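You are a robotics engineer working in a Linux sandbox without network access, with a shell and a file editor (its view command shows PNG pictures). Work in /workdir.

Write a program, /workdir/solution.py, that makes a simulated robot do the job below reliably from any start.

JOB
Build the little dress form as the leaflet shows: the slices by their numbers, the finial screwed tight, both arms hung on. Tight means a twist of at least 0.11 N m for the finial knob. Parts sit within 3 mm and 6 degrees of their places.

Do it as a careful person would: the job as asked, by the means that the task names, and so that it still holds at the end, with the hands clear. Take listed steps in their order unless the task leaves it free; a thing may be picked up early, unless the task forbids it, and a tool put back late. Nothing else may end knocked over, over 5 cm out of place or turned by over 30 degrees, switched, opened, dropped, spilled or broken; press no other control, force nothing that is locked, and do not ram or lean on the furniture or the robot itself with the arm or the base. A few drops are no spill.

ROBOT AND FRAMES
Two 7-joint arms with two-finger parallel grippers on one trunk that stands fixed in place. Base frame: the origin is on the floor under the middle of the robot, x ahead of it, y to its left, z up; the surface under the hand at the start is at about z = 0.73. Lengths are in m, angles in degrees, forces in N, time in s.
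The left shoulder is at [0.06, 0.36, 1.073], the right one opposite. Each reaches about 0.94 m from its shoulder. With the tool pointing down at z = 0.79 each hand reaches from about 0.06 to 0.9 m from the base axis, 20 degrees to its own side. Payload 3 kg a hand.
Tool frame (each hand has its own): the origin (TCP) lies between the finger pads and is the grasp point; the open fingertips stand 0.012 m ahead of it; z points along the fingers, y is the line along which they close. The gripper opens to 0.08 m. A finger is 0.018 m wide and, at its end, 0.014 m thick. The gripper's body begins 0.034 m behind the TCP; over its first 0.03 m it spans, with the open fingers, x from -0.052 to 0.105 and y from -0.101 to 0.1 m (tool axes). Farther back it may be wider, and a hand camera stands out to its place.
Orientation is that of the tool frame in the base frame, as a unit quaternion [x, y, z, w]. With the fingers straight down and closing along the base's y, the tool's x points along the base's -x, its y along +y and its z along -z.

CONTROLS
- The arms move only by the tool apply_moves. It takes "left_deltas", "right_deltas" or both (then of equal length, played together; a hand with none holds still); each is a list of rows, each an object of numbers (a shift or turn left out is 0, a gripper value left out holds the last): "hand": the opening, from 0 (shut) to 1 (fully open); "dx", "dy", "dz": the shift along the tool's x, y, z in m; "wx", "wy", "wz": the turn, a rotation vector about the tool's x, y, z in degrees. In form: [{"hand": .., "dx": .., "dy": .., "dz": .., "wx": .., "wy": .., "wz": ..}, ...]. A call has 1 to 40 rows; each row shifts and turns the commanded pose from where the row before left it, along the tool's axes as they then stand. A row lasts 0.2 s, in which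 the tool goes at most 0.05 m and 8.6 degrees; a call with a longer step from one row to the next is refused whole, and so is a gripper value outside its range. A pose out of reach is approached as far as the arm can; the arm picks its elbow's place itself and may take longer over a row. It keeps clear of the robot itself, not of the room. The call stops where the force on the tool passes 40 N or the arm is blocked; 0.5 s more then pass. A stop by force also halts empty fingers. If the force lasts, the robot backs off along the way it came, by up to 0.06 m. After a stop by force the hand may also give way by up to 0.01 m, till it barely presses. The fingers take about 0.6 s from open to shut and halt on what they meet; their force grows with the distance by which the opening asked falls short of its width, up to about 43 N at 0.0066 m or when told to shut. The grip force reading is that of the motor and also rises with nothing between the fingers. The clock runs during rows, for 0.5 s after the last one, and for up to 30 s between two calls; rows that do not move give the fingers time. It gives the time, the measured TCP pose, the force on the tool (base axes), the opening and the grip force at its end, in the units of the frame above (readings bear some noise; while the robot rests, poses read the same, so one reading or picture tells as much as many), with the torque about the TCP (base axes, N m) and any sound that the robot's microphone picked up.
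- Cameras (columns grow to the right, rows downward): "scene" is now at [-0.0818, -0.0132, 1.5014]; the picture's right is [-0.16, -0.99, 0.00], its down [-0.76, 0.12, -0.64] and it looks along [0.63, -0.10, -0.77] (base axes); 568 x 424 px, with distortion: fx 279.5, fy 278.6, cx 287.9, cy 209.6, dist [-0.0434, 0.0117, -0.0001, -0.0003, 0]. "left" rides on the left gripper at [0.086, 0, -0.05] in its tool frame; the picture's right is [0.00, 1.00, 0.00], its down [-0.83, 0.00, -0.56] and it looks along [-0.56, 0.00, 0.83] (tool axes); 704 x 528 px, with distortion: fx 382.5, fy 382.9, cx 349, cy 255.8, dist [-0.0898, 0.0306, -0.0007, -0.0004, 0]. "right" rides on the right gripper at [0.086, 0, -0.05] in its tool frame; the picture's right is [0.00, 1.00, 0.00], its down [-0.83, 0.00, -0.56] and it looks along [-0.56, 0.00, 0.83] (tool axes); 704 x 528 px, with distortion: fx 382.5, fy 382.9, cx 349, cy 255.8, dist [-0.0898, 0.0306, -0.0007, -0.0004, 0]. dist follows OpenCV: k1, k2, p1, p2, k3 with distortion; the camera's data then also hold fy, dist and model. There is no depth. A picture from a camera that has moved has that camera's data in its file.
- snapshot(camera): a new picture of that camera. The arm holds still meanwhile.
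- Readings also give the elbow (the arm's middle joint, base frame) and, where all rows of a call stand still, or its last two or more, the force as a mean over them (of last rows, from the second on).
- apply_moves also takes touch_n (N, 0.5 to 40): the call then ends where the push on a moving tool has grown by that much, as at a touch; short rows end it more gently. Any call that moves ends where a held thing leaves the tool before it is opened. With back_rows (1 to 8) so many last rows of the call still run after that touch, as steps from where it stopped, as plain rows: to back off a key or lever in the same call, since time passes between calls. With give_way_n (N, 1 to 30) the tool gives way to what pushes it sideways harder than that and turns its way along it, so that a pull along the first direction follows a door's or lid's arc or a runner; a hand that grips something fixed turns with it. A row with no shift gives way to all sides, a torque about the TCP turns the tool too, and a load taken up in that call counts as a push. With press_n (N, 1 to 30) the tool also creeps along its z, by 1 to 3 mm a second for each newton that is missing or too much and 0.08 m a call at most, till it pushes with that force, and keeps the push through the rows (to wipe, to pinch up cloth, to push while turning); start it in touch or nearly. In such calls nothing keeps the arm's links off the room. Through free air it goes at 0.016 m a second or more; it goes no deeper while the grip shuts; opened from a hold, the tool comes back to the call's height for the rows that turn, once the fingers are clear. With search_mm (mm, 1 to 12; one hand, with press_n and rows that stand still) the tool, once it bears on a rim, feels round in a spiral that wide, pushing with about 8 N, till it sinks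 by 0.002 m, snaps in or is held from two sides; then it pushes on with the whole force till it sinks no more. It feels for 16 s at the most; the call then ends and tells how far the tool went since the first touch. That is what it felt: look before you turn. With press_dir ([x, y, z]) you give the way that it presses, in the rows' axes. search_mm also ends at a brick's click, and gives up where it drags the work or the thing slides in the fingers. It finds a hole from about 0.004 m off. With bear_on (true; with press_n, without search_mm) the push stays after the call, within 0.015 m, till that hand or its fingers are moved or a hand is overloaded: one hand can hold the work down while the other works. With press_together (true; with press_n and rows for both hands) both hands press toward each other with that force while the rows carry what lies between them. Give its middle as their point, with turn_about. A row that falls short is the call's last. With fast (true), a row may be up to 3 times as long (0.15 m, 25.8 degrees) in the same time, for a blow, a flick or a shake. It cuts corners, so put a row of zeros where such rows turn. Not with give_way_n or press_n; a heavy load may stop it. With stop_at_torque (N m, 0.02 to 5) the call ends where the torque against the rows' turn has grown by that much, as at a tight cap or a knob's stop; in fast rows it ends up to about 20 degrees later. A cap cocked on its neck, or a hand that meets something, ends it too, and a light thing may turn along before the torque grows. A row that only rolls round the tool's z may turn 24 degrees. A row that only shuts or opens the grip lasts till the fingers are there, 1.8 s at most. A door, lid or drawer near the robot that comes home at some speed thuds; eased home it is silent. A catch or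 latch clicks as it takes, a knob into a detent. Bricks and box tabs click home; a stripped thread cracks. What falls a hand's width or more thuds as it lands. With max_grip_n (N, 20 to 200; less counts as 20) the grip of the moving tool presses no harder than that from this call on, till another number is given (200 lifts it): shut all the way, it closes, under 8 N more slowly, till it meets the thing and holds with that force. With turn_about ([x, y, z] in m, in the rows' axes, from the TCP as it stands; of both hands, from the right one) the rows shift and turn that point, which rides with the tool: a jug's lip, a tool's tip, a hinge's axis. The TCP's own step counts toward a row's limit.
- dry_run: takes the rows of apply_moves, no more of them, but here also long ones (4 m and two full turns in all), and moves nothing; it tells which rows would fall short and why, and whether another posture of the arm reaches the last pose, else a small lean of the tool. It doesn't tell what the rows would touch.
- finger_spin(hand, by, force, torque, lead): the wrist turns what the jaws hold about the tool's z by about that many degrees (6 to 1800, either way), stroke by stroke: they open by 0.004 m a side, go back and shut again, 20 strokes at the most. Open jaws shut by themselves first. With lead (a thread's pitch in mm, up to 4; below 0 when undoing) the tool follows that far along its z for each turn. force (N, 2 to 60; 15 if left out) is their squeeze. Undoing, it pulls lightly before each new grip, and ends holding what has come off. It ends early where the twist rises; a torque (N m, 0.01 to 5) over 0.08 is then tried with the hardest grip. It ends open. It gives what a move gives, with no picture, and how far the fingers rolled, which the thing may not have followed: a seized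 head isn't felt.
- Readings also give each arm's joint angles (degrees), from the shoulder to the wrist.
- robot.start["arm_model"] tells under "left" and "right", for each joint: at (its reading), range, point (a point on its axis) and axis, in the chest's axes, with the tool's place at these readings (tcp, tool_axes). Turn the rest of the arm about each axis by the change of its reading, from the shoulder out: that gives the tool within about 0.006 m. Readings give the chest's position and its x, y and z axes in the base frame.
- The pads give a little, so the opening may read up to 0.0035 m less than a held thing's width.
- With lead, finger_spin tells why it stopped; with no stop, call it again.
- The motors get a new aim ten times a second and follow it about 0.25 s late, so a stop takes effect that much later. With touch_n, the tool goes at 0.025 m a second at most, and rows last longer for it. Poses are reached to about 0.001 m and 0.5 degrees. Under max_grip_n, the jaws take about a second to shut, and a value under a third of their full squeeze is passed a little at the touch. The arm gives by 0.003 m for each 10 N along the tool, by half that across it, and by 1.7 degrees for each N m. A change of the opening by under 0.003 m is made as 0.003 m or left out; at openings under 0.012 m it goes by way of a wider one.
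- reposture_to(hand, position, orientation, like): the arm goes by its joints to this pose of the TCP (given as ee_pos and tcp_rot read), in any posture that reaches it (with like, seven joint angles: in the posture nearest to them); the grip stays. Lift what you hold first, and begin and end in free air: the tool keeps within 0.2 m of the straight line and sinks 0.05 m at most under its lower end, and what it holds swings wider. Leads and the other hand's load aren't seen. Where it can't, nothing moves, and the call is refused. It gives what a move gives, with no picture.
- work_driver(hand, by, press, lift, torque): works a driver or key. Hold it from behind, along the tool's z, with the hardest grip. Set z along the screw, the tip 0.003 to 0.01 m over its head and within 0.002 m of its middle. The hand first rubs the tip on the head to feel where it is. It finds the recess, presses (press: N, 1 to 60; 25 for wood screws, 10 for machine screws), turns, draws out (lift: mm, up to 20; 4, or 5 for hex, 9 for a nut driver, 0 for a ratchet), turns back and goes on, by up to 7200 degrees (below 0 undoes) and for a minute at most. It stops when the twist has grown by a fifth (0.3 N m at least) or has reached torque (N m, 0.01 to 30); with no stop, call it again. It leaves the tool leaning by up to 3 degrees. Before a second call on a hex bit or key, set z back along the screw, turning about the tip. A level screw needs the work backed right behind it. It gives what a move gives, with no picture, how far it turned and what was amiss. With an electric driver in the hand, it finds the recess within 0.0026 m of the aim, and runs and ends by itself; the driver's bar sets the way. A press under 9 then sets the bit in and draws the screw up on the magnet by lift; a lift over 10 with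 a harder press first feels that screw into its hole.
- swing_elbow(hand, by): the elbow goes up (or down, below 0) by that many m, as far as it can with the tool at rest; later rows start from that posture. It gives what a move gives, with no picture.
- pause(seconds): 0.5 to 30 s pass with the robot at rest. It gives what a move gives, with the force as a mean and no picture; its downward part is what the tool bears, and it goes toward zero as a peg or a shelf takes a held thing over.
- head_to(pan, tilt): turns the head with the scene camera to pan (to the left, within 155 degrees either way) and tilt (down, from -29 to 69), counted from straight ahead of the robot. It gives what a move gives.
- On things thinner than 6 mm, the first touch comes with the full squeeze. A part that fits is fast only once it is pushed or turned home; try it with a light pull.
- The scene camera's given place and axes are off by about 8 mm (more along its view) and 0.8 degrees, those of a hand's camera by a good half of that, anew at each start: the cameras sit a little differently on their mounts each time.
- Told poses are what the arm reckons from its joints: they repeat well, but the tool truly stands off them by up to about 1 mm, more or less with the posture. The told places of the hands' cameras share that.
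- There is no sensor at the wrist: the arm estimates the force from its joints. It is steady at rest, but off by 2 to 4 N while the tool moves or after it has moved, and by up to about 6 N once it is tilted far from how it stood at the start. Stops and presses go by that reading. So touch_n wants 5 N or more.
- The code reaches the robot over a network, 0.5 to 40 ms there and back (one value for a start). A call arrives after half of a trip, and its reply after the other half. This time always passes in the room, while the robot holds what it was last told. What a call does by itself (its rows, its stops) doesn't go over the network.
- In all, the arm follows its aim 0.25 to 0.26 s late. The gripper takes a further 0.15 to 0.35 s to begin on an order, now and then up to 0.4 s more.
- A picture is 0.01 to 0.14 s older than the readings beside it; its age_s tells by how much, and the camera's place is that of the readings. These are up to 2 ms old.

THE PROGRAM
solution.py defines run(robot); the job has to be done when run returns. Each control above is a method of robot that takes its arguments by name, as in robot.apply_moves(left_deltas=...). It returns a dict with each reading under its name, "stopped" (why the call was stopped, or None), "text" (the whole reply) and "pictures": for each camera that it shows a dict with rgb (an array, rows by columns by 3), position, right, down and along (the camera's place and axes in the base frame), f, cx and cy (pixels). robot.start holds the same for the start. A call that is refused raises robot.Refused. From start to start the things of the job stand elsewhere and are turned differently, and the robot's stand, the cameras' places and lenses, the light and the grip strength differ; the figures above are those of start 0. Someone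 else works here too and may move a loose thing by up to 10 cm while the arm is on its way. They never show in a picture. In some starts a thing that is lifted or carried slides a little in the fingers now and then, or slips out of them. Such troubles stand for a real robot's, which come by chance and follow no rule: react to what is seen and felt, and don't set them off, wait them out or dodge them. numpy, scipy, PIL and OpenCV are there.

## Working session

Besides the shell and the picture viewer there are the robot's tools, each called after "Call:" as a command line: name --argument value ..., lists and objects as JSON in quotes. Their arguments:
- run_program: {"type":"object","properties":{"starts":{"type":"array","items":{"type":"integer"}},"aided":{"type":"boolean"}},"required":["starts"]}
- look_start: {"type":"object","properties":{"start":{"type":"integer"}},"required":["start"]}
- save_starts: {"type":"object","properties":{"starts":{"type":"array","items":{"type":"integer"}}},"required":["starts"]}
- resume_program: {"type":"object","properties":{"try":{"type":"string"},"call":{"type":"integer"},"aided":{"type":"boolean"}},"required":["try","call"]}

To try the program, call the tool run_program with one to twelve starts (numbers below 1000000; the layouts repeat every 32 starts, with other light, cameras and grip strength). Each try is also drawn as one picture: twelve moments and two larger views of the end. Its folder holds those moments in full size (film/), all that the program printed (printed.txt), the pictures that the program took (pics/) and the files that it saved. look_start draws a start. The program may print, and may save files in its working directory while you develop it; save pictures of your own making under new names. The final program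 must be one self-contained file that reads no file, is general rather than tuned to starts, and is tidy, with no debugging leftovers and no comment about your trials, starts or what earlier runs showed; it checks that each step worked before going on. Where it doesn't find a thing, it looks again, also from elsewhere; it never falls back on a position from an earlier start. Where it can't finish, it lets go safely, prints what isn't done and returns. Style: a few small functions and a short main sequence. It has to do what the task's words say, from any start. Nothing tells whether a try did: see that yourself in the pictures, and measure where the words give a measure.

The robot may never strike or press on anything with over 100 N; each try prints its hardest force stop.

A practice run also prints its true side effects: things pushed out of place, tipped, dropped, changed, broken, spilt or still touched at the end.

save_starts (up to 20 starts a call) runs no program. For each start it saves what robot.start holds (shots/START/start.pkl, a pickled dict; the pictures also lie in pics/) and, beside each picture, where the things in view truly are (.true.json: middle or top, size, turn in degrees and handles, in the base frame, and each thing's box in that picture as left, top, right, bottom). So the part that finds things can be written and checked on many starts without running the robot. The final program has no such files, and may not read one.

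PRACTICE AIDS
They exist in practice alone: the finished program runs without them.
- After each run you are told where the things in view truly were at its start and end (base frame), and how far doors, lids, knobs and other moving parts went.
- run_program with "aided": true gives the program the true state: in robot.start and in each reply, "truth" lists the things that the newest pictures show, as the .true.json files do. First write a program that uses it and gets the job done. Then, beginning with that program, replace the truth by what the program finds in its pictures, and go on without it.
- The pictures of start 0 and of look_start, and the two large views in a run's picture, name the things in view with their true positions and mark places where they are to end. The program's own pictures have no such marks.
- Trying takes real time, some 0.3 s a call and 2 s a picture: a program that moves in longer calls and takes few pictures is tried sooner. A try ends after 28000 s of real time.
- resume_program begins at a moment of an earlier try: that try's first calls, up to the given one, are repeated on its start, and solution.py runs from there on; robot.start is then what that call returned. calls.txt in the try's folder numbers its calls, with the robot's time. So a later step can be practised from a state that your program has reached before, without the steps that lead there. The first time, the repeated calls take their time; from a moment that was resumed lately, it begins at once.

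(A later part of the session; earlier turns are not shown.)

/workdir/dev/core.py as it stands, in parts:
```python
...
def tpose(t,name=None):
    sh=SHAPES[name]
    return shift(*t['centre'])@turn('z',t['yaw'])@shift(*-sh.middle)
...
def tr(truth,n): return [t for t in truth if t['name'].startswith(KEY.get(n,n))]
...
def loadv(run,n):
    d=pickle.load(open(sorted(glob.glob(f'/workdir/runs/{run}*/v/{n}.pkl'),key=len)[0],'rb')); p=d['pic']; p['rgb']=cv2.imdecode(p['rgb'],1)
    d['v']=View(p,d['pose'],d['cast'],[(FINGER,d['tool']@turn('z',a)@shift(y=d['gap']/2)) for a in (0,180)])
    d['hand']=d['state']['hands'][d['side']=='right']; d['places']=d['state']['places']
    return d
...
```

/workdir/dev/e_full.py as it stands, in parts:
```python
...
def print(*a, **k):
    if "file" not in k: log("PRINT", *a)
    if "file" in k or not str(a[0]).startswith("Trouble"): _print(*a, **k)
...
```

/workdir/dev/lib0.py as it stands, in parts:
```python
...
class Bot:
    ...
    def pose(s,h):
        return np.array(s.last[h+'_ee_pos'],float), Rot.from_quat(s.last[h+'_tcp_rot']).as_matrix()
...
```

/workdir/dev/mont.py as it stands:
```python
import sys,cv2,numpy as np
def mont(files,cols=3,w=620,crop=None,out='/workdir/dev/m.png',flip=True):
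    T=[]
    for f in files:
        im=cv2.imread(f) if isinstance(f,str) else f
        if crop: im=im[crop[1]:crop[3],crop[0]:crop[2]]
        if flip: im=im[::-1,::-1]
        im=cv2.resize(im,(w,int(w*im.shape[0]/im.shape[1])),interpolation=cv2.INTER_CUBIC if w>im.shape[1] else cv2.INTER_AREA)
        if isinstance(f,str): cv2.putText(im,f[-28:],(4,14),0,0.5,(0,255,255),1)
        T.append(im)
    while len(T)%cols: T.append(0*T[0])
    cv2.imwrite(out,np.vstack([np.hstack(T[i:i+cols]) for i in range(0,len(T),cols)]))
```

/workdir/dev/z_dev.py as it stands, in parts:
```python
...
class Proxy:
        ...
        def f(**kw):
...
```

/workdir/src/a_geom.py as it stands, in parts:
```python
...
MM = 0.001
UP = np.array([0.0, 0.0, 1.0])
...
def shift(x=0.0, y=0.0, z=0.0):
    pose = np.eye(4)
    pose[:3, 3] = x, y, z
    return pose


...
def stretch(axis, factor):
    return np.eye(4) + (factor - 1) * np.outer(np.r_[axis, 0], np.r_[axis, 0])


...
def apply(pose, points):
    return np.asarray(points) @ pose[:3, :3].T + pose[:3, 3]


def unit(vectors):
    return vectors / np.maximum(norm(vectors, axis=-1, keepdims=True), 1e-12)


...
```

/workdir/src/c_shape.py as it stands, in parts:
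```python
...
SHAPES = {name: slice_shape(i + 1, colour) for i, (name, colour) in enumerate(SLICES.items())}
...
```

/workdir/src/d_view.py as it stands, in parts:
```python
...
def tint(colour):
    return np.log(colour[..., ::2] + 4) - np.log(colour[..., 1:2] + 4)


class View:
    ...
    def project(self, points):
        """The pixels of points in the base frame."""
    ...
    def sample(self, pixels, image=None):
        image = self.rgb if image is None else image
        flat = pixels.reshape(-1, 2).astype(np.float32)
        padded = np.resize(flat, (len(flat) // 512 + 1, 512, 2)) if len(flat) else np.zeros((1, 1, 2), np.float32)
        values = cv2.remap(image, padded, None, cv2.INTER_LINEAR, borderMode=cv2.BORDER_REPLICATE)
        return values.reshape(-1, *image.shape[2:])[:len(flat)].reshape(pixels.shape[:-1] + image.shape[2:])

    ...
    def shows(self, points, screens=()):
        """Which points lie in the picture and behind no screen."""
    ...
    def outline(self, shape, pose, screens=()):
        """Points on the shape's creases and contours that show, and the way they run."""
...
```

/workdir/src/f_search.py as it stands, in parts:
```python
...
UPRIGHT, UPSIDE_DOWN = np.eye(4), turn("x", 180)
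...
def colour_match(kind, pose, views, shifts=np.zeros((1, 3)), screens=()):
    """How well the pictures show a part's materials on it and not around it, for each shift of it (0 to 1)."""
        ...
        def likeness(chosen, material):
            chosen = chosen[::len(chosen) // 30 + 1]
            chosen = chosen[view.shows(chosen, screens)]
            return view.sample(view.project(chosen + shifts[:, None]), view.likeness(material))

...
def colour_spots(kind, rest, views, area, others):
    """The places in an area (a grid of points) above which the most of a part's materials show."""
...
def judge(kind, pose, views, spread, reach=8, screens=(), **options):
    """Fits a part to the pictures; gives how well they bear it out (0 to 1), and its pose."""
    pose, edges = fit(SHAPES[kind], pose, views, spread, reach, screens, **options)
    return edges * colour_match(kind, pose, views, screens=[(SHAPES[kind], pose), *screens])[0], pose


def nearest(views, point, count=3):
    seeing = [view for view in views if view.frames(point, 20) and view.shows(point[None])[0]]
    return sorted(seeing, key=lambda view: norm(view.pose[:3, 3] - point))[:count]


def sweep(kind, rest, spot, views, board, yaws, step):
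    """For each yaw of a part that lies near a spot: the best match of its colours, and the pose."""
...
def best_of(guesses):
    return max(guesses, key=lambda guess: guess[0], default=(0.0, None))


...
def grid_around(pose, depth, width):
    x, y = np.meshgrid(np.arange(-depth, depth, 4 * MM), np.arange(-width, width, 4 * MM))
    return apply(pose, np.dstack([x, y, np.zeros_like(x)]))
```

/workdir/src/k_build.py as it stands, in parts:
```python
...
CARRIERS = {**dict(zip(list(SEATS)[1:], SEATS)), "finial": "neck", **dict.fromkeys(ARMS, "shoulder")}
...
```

View /workdir/dev/m.png

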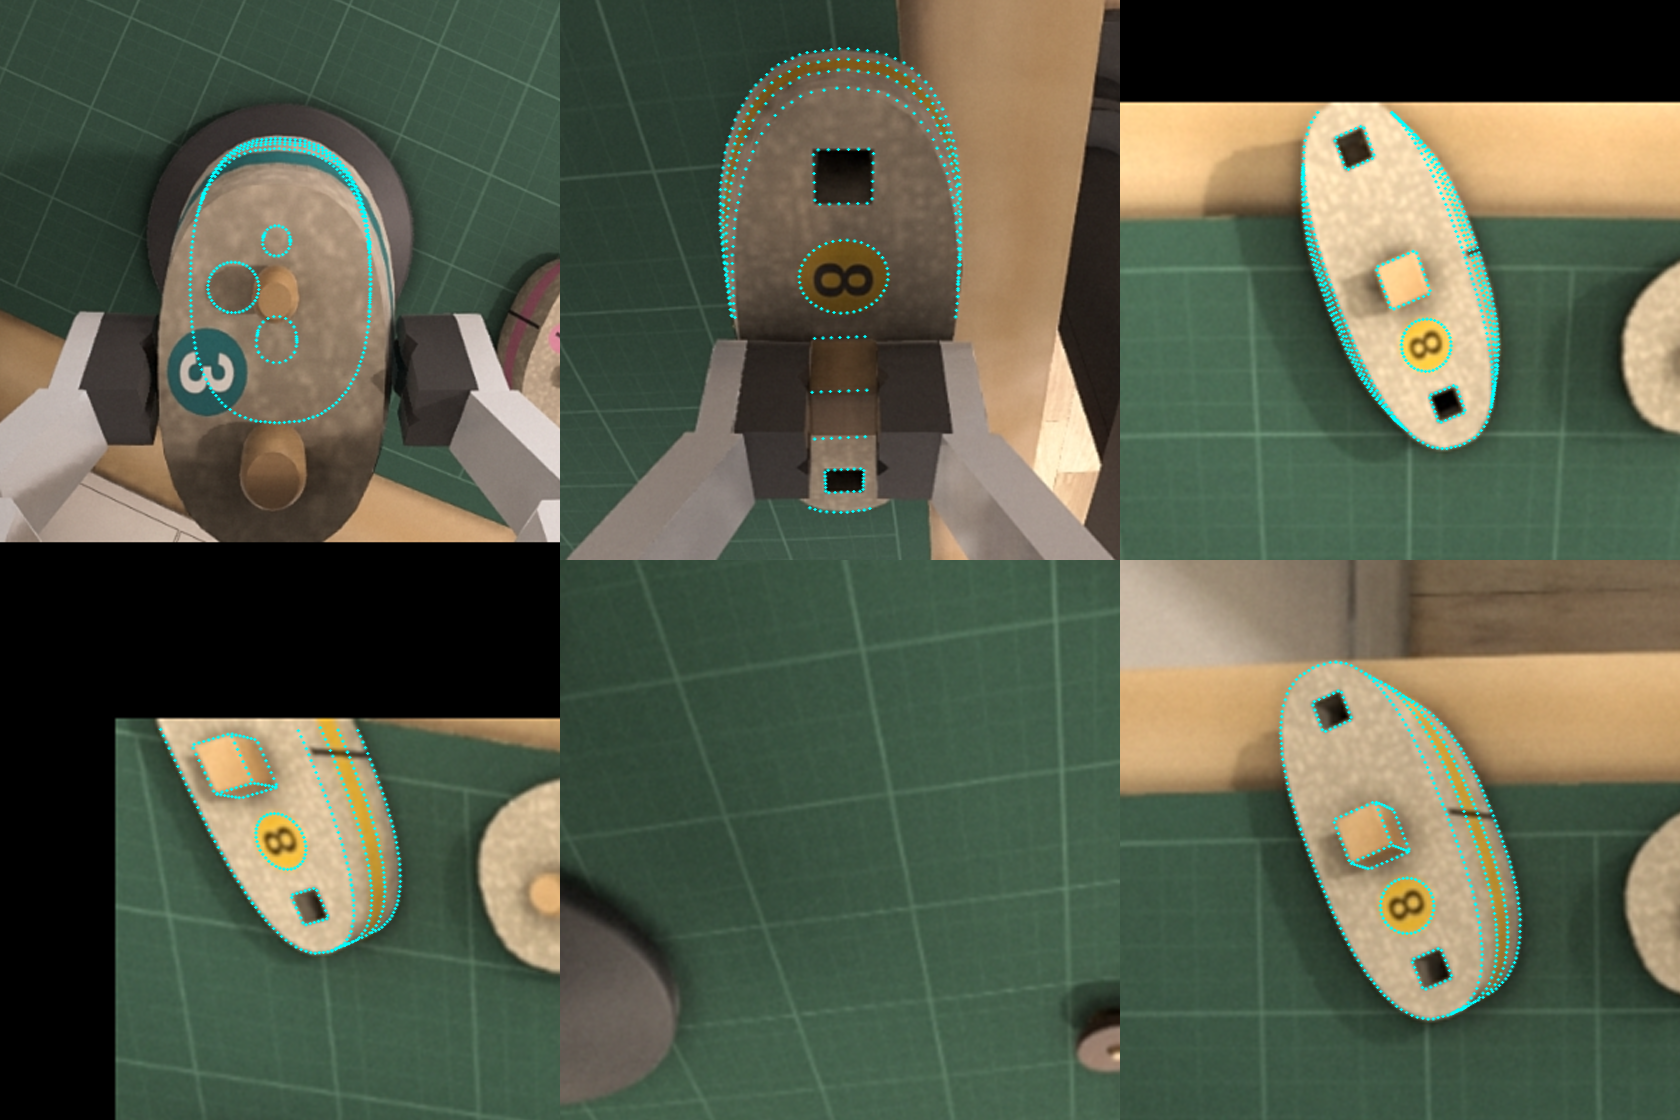

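```bash
cd /workdir/dev; cat >> core.py <<'E'
def calls(run): return sorted(int(f[:-4]) for f in os.listdir(sorted(glob.glob(f'/workdir/runs/{run}*/v'),key=len)[0]))
def load_survey(run):
    C=calls(run); H=next(h for h in (loadv(run,n)['state']['hands'] for n in C[8:]) if h[1]['cast'] is not None); V=[]; T={}
    for n in C:
        d=loadv(run,n)
        if d['state']['hands'][1]['cast'] is not None and d['state']['floor']<.8: break
        h=H[d['side']=='right']; v=d['v']; v.pose=d['tool']@h['mount']; v.cast=h['cast']; V.append(v); T.update({t['name']:t for t in d['truth']})
    return V,d['state']['board'],list(T.values())
E
cat > t27.py <<'E'
from core import *
V,B,T=load_survey('027_start8'); print(len(V)); t=tr(T,'shoulder')[0]; print(t['centre'],t['yaw'])
area=grid_around(B@shift(.06),.3,.6)
kind='shoulder'; shape=SHAPES[kind]
for spot_ in colour_spots(kind,UPRIGHT,V,area,[]):
    close=nearest(V,spot_+.02*UP,2); g=sweep(kind,UPRIGHT,spot_,close,B,range(0,360,45),2*MM+shape.radius/16)
    m,p=best_of(g); print(spot_*1e3,np.round([x[0] for x in g],2),apply(p,shape.middle)*1e3)
P=tpose(t,kind); print([colour_match(kind,P,[v]) for v in nearest(V,P[:3,3],3)])
ims=[]
for v in nearest(V,P[:3,3],2):
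    ims+=[np.ascontiguousarray(v.rgb[...,::-1]).astype(np.uint8)]+[cv2.cvtColor((v.likeness(m)*255).astype(np.uint8),cv2.COLOR_GRAY2BGR) for m in ('linen','yellow')]
mont(ims,3,560,flip=False)
E
python3 t27.py
```

```text
10
[0.479, -0.337, 0.754] -158.0
[ 457.01 -346.48  738.97] [0.24 0.22 0.19 0.23 0.25 0.28 0.2  0.22] [ 448.7  -324.06  752.11]
[ 877.03 -146.52  738.97] [0.18 0.19 0.15 0.18 0.23 0.2  0.17 0.2 ] [ 860.22 -146.52  745.02]
[ 385.02 -302.47  738.97] [0.15 0.16 0.16 0.16 0.15 0.17 0.18 0.16] [ 362.6  -324.89  745.02]
[ 493.02 -226.48  738.97] [0.19 0.13 0.12 0.14 0.18 0.13 0.12 0.13] [ 470.6  -243.3   754.02]
[401.08 309.52 738.97] [0.1  0.08 0.07 0.07 0.09 0.09 0.07 0.07] [422.08 303.92 749.95]
[473.07 265.52 738.97] [0.13 0.18 0.15 0.16 0.12 0.17 0.16 0.17] [495.49 254.31 754.02]
[array([0.65]), array([0.65]), array([0.51])]
```

View /workdir/dev/m.png

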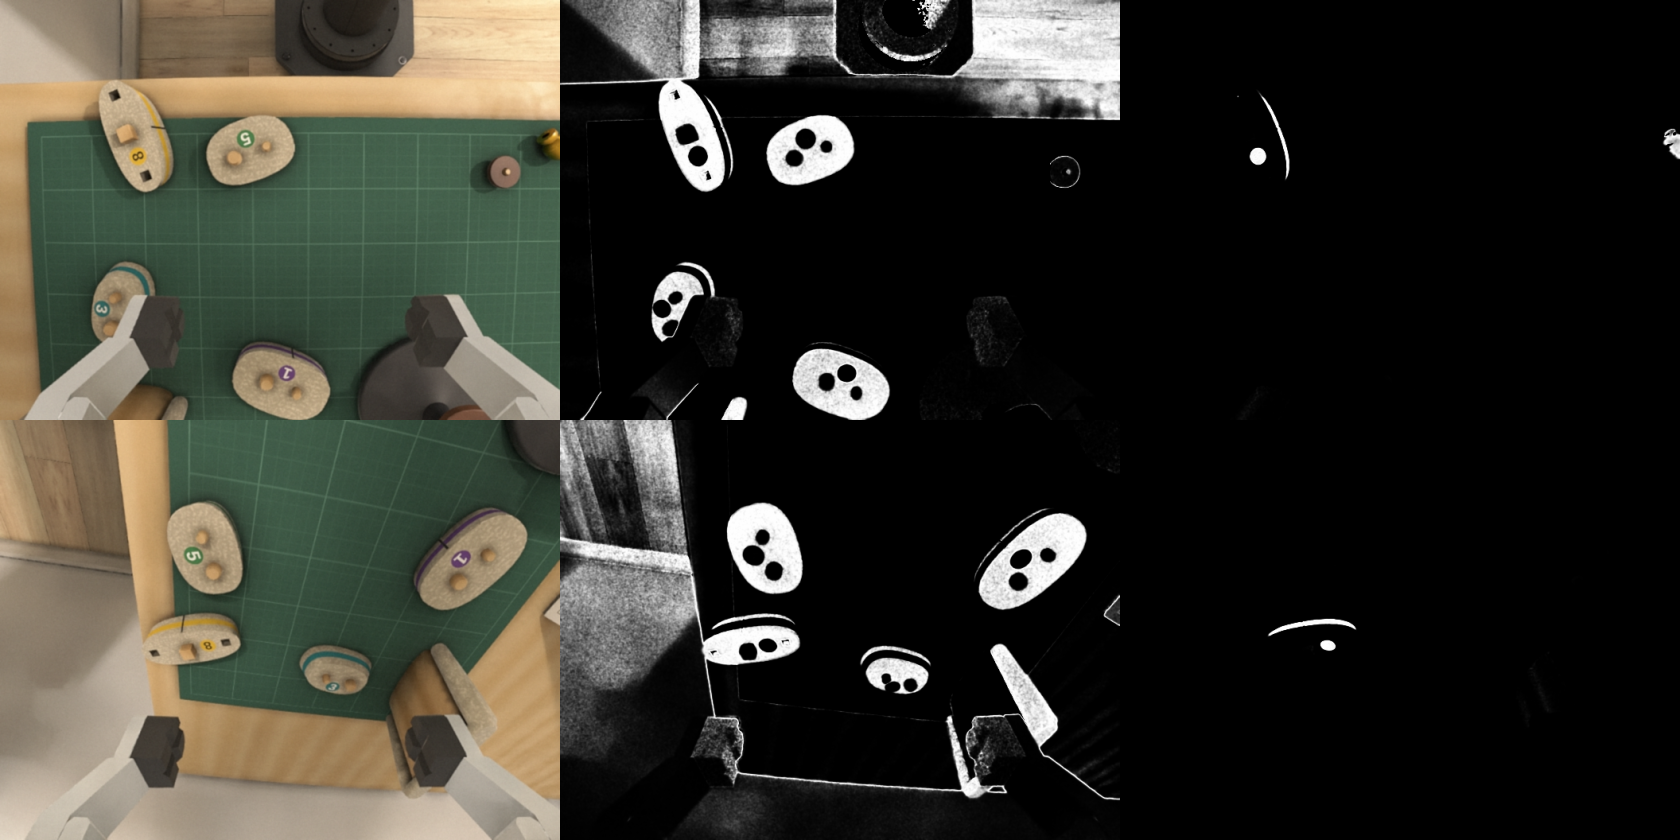

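```bash
cd /workdir/dev; cat > t30.py <<'E'
from core import *
import re
def mats(kind,pose,v,screens):
    sh=SHAPES[kind]; pts,nr=apply(pose,sh.points),sh.normals@pose[:3,:3].T; f=(nr*unit(v.pose[:3,3]-pts)).sum(1); o=[]
    for m in np.unique(sh.materials[f>.35]):
        c=pts[(f>.35)&(sh.materials==m)]; c=c[v.shows(c,screens)]
        if len(c)>2:
            px=v.project(c); col=v.sample(px); o.append('%s %.2f t%s g%.0f'%(m,v.sample(px,v.likeness(m)).mean(),np.median(tint(col)-v.cast,0).round(2),np.median(col[:,1])))
    halo=(pts+3*MM*nr)[abs(f)<.2]; return o
for run in ('027_start1','027_start16','027_start4'):
  for n in calls(run)[10:]:
    d=loadv(run,n); v=d['v']; h=d['hand']; k=h['load']
    if k and d['gap']>.004:
        P=d['tool']@stretch((0,1,0),np.clip((d['gap']+MM)/h['grip'][1],.7,1))@h['hold']; r,P=judge(k,P,[v],(1,1,1,2,2,2),8,squeeze=d['tool'][:3,1])
        C=CARRIERS[k]; vis=len(v.outline(SHAPES[C],d['places'][C],[(SHAPES[k],P)])[0]) if norm((P-d['places'][C])[:3,3])<.13 and (P-d['places'][C])[2,3]>.05 else None
        if r<.5 or vis is not None: print(run[4:],n,k,'w%.0f'%(h['grip'][1]*1e3),'%.2f'%r,'vis',vis,' | '.join(mats(k,P,v,[(SHAPES[k],P)])) if r<.5 else '')
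E
python3 t30.py
```

```text
start1 59 hem w57 0.73 vis 408 
start1 62 hem w57 0.72 vis 393 
start1 87 hip w38 0.67 vis 302 
start1 119 belly w52 0.61 vis 13 
start1 181 belly w38 0.74 vis 373 
start1 209 waist w38 0.73 vis 426 
start1 237 midriff w38 0.45 vis 341 lime 0.36 t[ 0.1  -0.14] g73 | linen 0.89 t[0.45 0.01] g90 | wood 0.64 t[ 0.56 -0.14] g66
start1 240 midriff w38 0.44 vis None lime 0.34 t[ 0.09 -0.16] g69 | linen 0.89 t[0.45 0.01] g86 | wood 0.65 t[ 0.57 -0.15] g62
start1 297 rib w58 0.51 vis 226 
start1 326 bust w38 0.67 vis 316 
start1 353 shoulder w12 0.31 vis None black 0.10 t[ 0.52 -0.1 ] g15 | linen 0.92 t[0.45 0.01] g94 | wood 0.62 t[ 0.53 -0.08] g57 | yellow 0.75 t[ 0.59 -0.74] g72
start16 57 hem w38 0.75 vis 452 
start16 60 hem w38 0.76 vis 421 
start16 88 hip w38 0.63 vis 380 
start16 118 belly w38 0.67 vis 366 
start16 147 waist w38 0.64 vis 437 
start16 212 midriff w38 0.52 vis 342 
start16 284 rib w38 0.61 vis 307 
start16 312 bust w38 0.68 vis 319 
start16 336 shoulder w12 0.39 vis None black 0.21 t[ 0.49 -0.05] g31 | linen 0.90 t[0.44 0.02] g116 | wood 0.70 t[ 0.54 -0.08] g74 | yellow 0.59 t[ 0.54 -0.48] g144
start16 340 shoulder w12 0.37 vis 263 black 0.20 t[ 0.49 -0.05] g27 | linen 0.95 t[0.44 0.02] g128 | wood 0.63 t[ 0.53 -0.06] g65 | yellow 0.58 t[ 0.55 -0.47] g115
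start16 343 shoulder w12 0.35 vis None black 0.20 t[ 0.52 -0.04] g22 | linen 0.94 t[0.43 0.02] g121 | wood 0.66 t[ 0.53 -0.06] g57 | yellow 0.58 t[ 0.55 -0.47] g103
start4 57 hem w57 0.67 vis 438 
start4 60 hem w57 0.68 vis 404 
start4 94 hip w57 0.58 vis 281 
start4 123 belly w52 0.60 vis 359 
```

```bash
cd /workdir; ls; ls src dev; wc -l src/*.py; cat dev/mk.sh dev/lg.sh dev/sm.sh
```

```text
__pycache__
dev
pics
runs
shots
solution.py
src
start0
dev:
cal.pkl
calib0.py
cam0.py
col.pkl
core.py
e1.py
e2.py
e3.py
e4.py
e5.py
e6.py
e_full.py
e_mech.py
e_survey.py
e_t.py
ed.py
g2.py
g3.py
g4.py
geo.pkl
geo.py
lg.sh
lib0.py
m.png
m2.png
mk.sh
mont.py
o1.txt
o2.txt
refine.py
sm.sh
st.pkl
st309.pkl
st389.pkl
t1.py
t10.py
t11.py
t12.py
t13.py
t14.py
t15.py
t16.py
t17.py
t18.py
t19.py
t2.py
t20.py
t21.py
t22.py
t23.py
t24.py
t25.py
t26.py
t27.py
t28.py
t29.py
t3.py
t30.py
t4.py
t5.py
t6.py
t7.py
t8.py
t9.py
truth.py
x_common.py
z_dev.py

src:
a_geom.py
b_arm.py
b_hand.py
c_shape.py
d_view.py
e_calib.py
f_search.py
g_room.py
h_plan.py
i_look.py
j_carry.py
k_build.py
l_main.py
   90 src/a_geom.py
   78 src/b_arm.py
   83 src/b_hand.py
  127 src/c_shape.py
  129 src/d_view.py
   83 src/e_calib.py
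  150 src/f_search.py
  114 src/g_room.py
  170 src/h_plan.py
  127 src/i_look.py
  104 src/j_carry.py
  168 src/k_build.py
   74 src/l_main.py
 1497 total
#!/bin/bash
# usage: mk.sh [devfiles...]   -> /workdir/solution.py
cd /workdir/dev; cat ../src/[a-y]_*.py "$@" > /workdir/solution.py
python3 -m py_compile /workdir/solution.py
#!/bin/bash
d=$(ls -d /workdir/runs/* | tail -1); [ -n "$1" ] && d=$(ls -d /workdir/runs/$1* | head -1)
sed 's/; the commanded.*//; s/: the force on the tool changed by as much as was asked//; s/.press_dir.: \[[^]]*\]/dir/; s/ M\[[^]]*\]//; s/  */ /g' $d/log.txt | cut -c1-200
#!/bin/bash
# summary of runs with prefix $1
for d in $(ls -d /workdir/runs/$1*); do echo "== $(basename $d) $(grep MARK $d/log.txt | tail -1)"; grep "PRINT\|HUNT\|PUT\|REFUSED\|False\|Error\|ASSUME\|thud\|crack\|left the\|slid\|blocked" $d/log.txt | grep -v "spin False" | cut -c1-${2:-170}; grep HEIGHT $d/log.txt | sed 's/.*\[.* \(.*\)\]/\1/' | tr '\n' ' '; echo; done
```

```bash
cd /workdir/src; cat a_geom.py b_arm.py b_hand.py
```

```text
import contextlib
import copy
import functools
import itertools
from collections import Counter, namedtuple

import cv2
import numpy as np
from numpy.linalg import inv, norm
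from scipy.linalg import polar
from scipy.ndimage import gaussian_filter1d, maximum_filter1d
from scipy.optimize import least_squares
from scipy.spatial import ConvexHull
from scipy.spatial.distance import cdist
from scipy.spatial.transform import Rotation

MM = 0.001
UP = np.array([0.0, 0.0, 1.0])


class Trouble(Exception):
    """A step did not work out."""


# ---------------------------------------------------------------- poses (4 x 4 matrices)

def shift(x=0.0, y=0.0, z=0.0):
    pose = np.eye(4)
    pose[:3, 3] = x, y, z
    return pose


def screw(six):
    """The pose of a shift and a rotation vector."""
    pose = shift(*six[:3])
    pose[:3, :3] = cv2.Rodrigues(np.array(six[3:6], float))[0]
    return pose


def unscrew(pose):
    return np.r_[pose[:3, 3], Rotation.from_matrix(pose[:3, :3]).as_rotvec()]


def turn(axis, degrees):
    return screw(np.radians(degrees) * np.eye(6)[3 + "xyz".index(axis)])


def stretch(axis, factor):
    return np.eye(4) + (factor - 1) * np.outer(np.r_[axis, 0], np.r_[axis, 0])


def unstretched(pose, middle):
    """The rigid pose that is nearest to a stretched one around a point."""
    rigid = np.eye(4)
    rigid[:3, :3] = polar(pose[:3, :3])[0]
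    return placed(rigid, apply(pose, middle)) @ shift(*-middle)


def placed(pose, position):
    """The same orientation at another position."""
    return shift(*(position - pose[:3, 3])) @ pose


def apply(pose, points):
    return np.asarray(points) @ pose[:3, :3].T + pose[:3, 3]


def unit(vectors):
    return vectors / np.maximum(norm(vectors, axis=-1, keepdims=True), 1e-12)


def angle(a, b):
    return np.degrees(np.arccos(np.clip(unit(a) @ unit(b), -1, 1)))


def apart(a, b):
    """How far the points within a decimetre of two poses lie from one another, at the most."""
    step = unscrew(inv(a) @ b)
    return norm(step[:3]) + 0.1 * norm(step[3:])


def heading(vector):
    return np.degrees(np.arctan2(vector[1], vector[0]))


def wrap(degrees, period=360):
    return (degrees + period / 2) % period - period / 2


DOWN = turn("y", 180)


# ---------------------------------------------------------------- the arms' kinematics

JOINT_RANGE = np.array([[-164, -99, -164, 6, -164, -33, -209], [164, 99, 164, 174, 164, 179, 119]])
JOINT_MARGIN = np.array([10, 8, 10, 3, 10, 8, 9])
LEVERS = np.radians([0.6, 0.6, 0.4, 0.45, 0.2, 0.2, 0.1])
UPPER_ARM, FOREARM, WRIST = (0.0825, 0, 0.316), (-0.0825, 0, 0.384), (-0.088, 0, 0.207)


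def span(a, b):
    """Roughly how far the hand moves from one posture to another."""
    return abs(np.subtract(a, b)) @ LEVERS


class Arm:
    """Joint angles (degrees, as they read) and poses of one arm."""

    def __init__(self, sign):
        self.sign = sign
        self.shoulder = np.array([0.06, 0.36 * sign, 1.073])
        self.mirror = np.array([-sign, 1, -sign, 1, -sign, 1, -sign])
        self.rest = self.postures([shift(0.38, 0.38 * sign, 1.25) @ DOWN])[0][0]

    def forward(self, joints):
        """The poses of the elbow, the wrist and the tool."""
        q = joints * self.mirror
        elbow = (shift(*self.shoulder) @ turn("z", q[0]) @ turn("y", q[1]) @ turn("z", q[2])
                 @ shift(*UPPER_ARM) @ turn("y", q[3]))
        wrist = elbow @ shift(*FOREARM) @ turn("z", q[4]) @ turn("y", q[5])
        return elbow, wrist, wrist @ shift(*WRIST) @ turn("z", q[6])

    def solutions(self, pose, rolls):
        """All postures that reach the pose with these last joint angles; NaN where there is none."""
        def about(axis, angles):
            return Rotation.from_rotvec(np.outer(np.nan_to_num(angles), np.eye(3)[axis]))

        q7 = np.tile(np.radians(rolls), 2)
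        wrist = Rotation.from_matrix(pose[:3, :3]) * about(2, -q7)
        line = wrist.inv().apply(pose[:3, 3] - self.shoulder) - WRIST
        upper, fore = norm(UPPER_ARM), norm(FOREARM)
        with np.errstate(all="ignore"):
            bend = np.arccos(((line ** 2).sum(1) - upper ** 2 - fore ** 2) / (2 * upper * fore))
            q4 = bend + np.arctan2(UPPER_ARM[0], UPPER_ARM[2]) - np.arctan2(FOREARM[0], FOREARM[2])
            reach = about(1, -q4).apply(UPPER_ARM) + FOREARM
            q5 = np.arcsin(-line[:, 1] / reach[:, 0])
        q5[len(rolls):] = np.pi - q5[len(rolls):]
        q6 = np.arctan2(reach[:, 0] * np.cos(q5), reach[:, 2]) - np.arctan2(line[:, 0], line[:, 2])
        m = (wrist * about(1, -q6) * about(2, -q5) * about(1, -q4)).as_matrix()
        q = np.degrees(np.c_[np.arctan2(m[:, 1, 2], m[:, 0, 2]), np.arccos(np.clip(m[:, 2, 2], -1, 1)),
                             np.arctan2(m[:, 2, 1], -m[:, 2, 0]), q4, q5, q6, q7])
        q = np.array([q, q * [1, -1, 1, 1, 1, 1, 1] + [180, 0, 180, 0, 0, 0, 0]]) * self.mirror
        return wrap(q - JOINT_RANGE.mean(0)) + JOINT_RANGE.mean(0)

    def postures(self, poses):
        """The easiest postures for a short straight move through the poses, and their strain."""
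        outward = (poses[0][:3, 3] - self.shoulder) @ poses[0][:3, :3]
        rolls = 180 - heading(outward) + np.arange(-180, 180, 3)
        q = np.array([self.solutions(pose, rolls) for pose in poses])
        swapped = abs(q[:, ::-1] - q[0]).sum(3) < abs(q - q[0]).sum(3)
        q = np.where(swapped[..., None], q[:, ::-1], q).reshape(len(poses), -1, 7)
        room = np.minimum(q - JOINT_RANGE[0], JOINT_RANGE[1] - q) - JOINT_MARGIN
        with np.errstate(invalid="ignore"):
            fine = (room > 0).all((0, 2)) & (q[..., 3] > 40).all(0) & (np.ptp(q, axis=0) < 50).all(1)
        strain = (abs(q[..., [2, 4]]).sum(2) / 100 + np.exp(-room.clip(0) / 8).sum(2)).max(0)
        best = np.argmin(np.where(fine, strain, np.inf))
        return (q[:, best], strain[best]) if fine[best] else (None, np.inf)

    def raised(self, joints, sprinkled):
        """Postures like this one that have the tool higher up, so many of them chosen by lot."""
        found = [joints - np.eye(7)[1] * by for by in (15, 30, 50)]
        found += list(np.random.default_rng(0).normal(found[1], 15, (sprinkled, 7)))
        tool = self.forward(joints)[2]
        outward = unit((tool[:3, 3] - self.shoulder) * (1, 1, 0))
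        for up, out in itertools.product((0.06, 0.12, 0.2, 0.3), (0, -0.4, 0.3)):
            q = self.solutions(shift(*up * (UP + out * outward)) @ tool, (joints * self.mirror)[6:]).reshape(-1, 7)
            found += list(q[(abs(q - joints) < 60).all(1)])
        return [q for q in found if (np.minimum(q - JOINT_RANGE[0], JOINT_RANGE[1] - q) > JOINT_MARGIN / 2).all()]


# ---------------------------------------------------------------- the hands

MOUNT = shift(0.086, 0, -0.05) @ turn("y", -34.2) @ turn("z", 90)


def told_pose(picture):
    pose = shift(*picture["position"])
    pose[:3, :3] = Rotation.from_matrix(np.c_[picture["right"], picture["down"], picture["along"]]).as_matrix()
    return pose


def glide(poses, step):
    """The poses of straight moves from each pose to the next, one for each row."""
    rows = []
    for start, goal in zip(poses, poses[1:]):
        way, spin = goal[:3, 3] - start[:3, 3], unscrew(inv(start) @ goal)[3:]
        count = int(np.ceil(max(norm(way) / step, np.degrees(norm(spin)) / 6, 1e-3)))
        rows += [shift(*share * way) @ start @ screw(np.r_[0, 0, 0, share * spin])
                 for share in np.arange(1, count + 1) / count]
    return rows


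def rows_through(poses):
    steps = [unscrew(inv(a) @ b) for a, b in zip(poses, poses[1:])]
    return [dict(zip(("dx", "dy", "dz", "wx", "wy", "wz"),
                     np.r_[step[:3], np.degrees(step[3:])].tolist())) for step in steps]


class Hand(Arm):
    """One arm with its gripper and camera; load is the part it holds, and hold that part's pose in the tool frame."""

    def __init__(self, robot, side):
        super().__init__(1 if side == "left" else -1)
        self.robot, self.side = robot, side
        self.mount, self.cast, self.board = MOUNT, None, None
        self.load, self.hold, self.grip = None, None, None
        self.read(robot.start)
        self.aim = self.pose

    def read(self, reply):
        self.reply, self.stopped = reply, reply["stopped"]
        self.pose = shift(*reply[self.side + "_ee_pos"])
        self.pose[:3, :3] = Rotation.from_quat(reply[self.side + "_tcp_rot"]).as_matrix()
        self.joints = np.array(reply[self.side + "_joint angles"])
        self.gap = reply[self.side + "_finger_gap"]

    def play(self, rows, **options):
        self.read(self.robot.apply_moves(**{self.side + "_deltas": rows}, **options))

    def move(self, *goals, step=0.02, rest=1, **options):
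        """Goes straight through the poses and stands still for some rows; True if nothing stopped it."""
        poses = [self.aim] + glide([self.aim, *goals], step)
        self.play(rows_through(poses + poses[-1:] * rest), **options)
        self.aim = self.pose if self.stopped or "press_n" in options else poses[-1]
        return not self.stopped

    def assume(self, joints):
        """Goes to a posture by the joints."""
        self.aim = self.forward(joints)[2]
        quaternion = Rotation.from_matrix(self.aim[:3, :3]).as_quat()
        self.read(self.robot.reposture_to(hand=self.side, position=self.aim[:3, 3].tolist(),
                                          orientation=quaternion.tolist(), like=joints.tolist()))
        if self.stopped or apart(self.pose, self.aim) > 0.01:
            self.aim = self.pose
            raise Trouble("the %s arm did not get to its posture" % self.side)

    def fingers(self, gap, **options):
        self.play([{"hand": float(np.clip(gap / 0.08, 0, 1))}], **options)

    def spin(self, **options):
        """Turns what is between the fingers; True if the twist stopped it."""
        self.read(self.robot.finger_spin(hand=self.side, **options))
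        self.aim = self.pose
        return "twist" in (self.stopped or "")

    def look(self):
        self.read(self.robot.pause(seconds=0.5))
        picture = self.robot.snapshot(camera=self.side)["pictures"][self.side]
        self.pose = placed(told_pose(picture) @ inv(MOUNT), self.pose[:3, 3])
        fingers = [(FINGER, self.pose @ turn("z", yaw) @ shift(y=self.gap / 2)) for yaw in (0, 180)]
        return View(picture, self.pose @ self.mount, self.cast, fingers)
```

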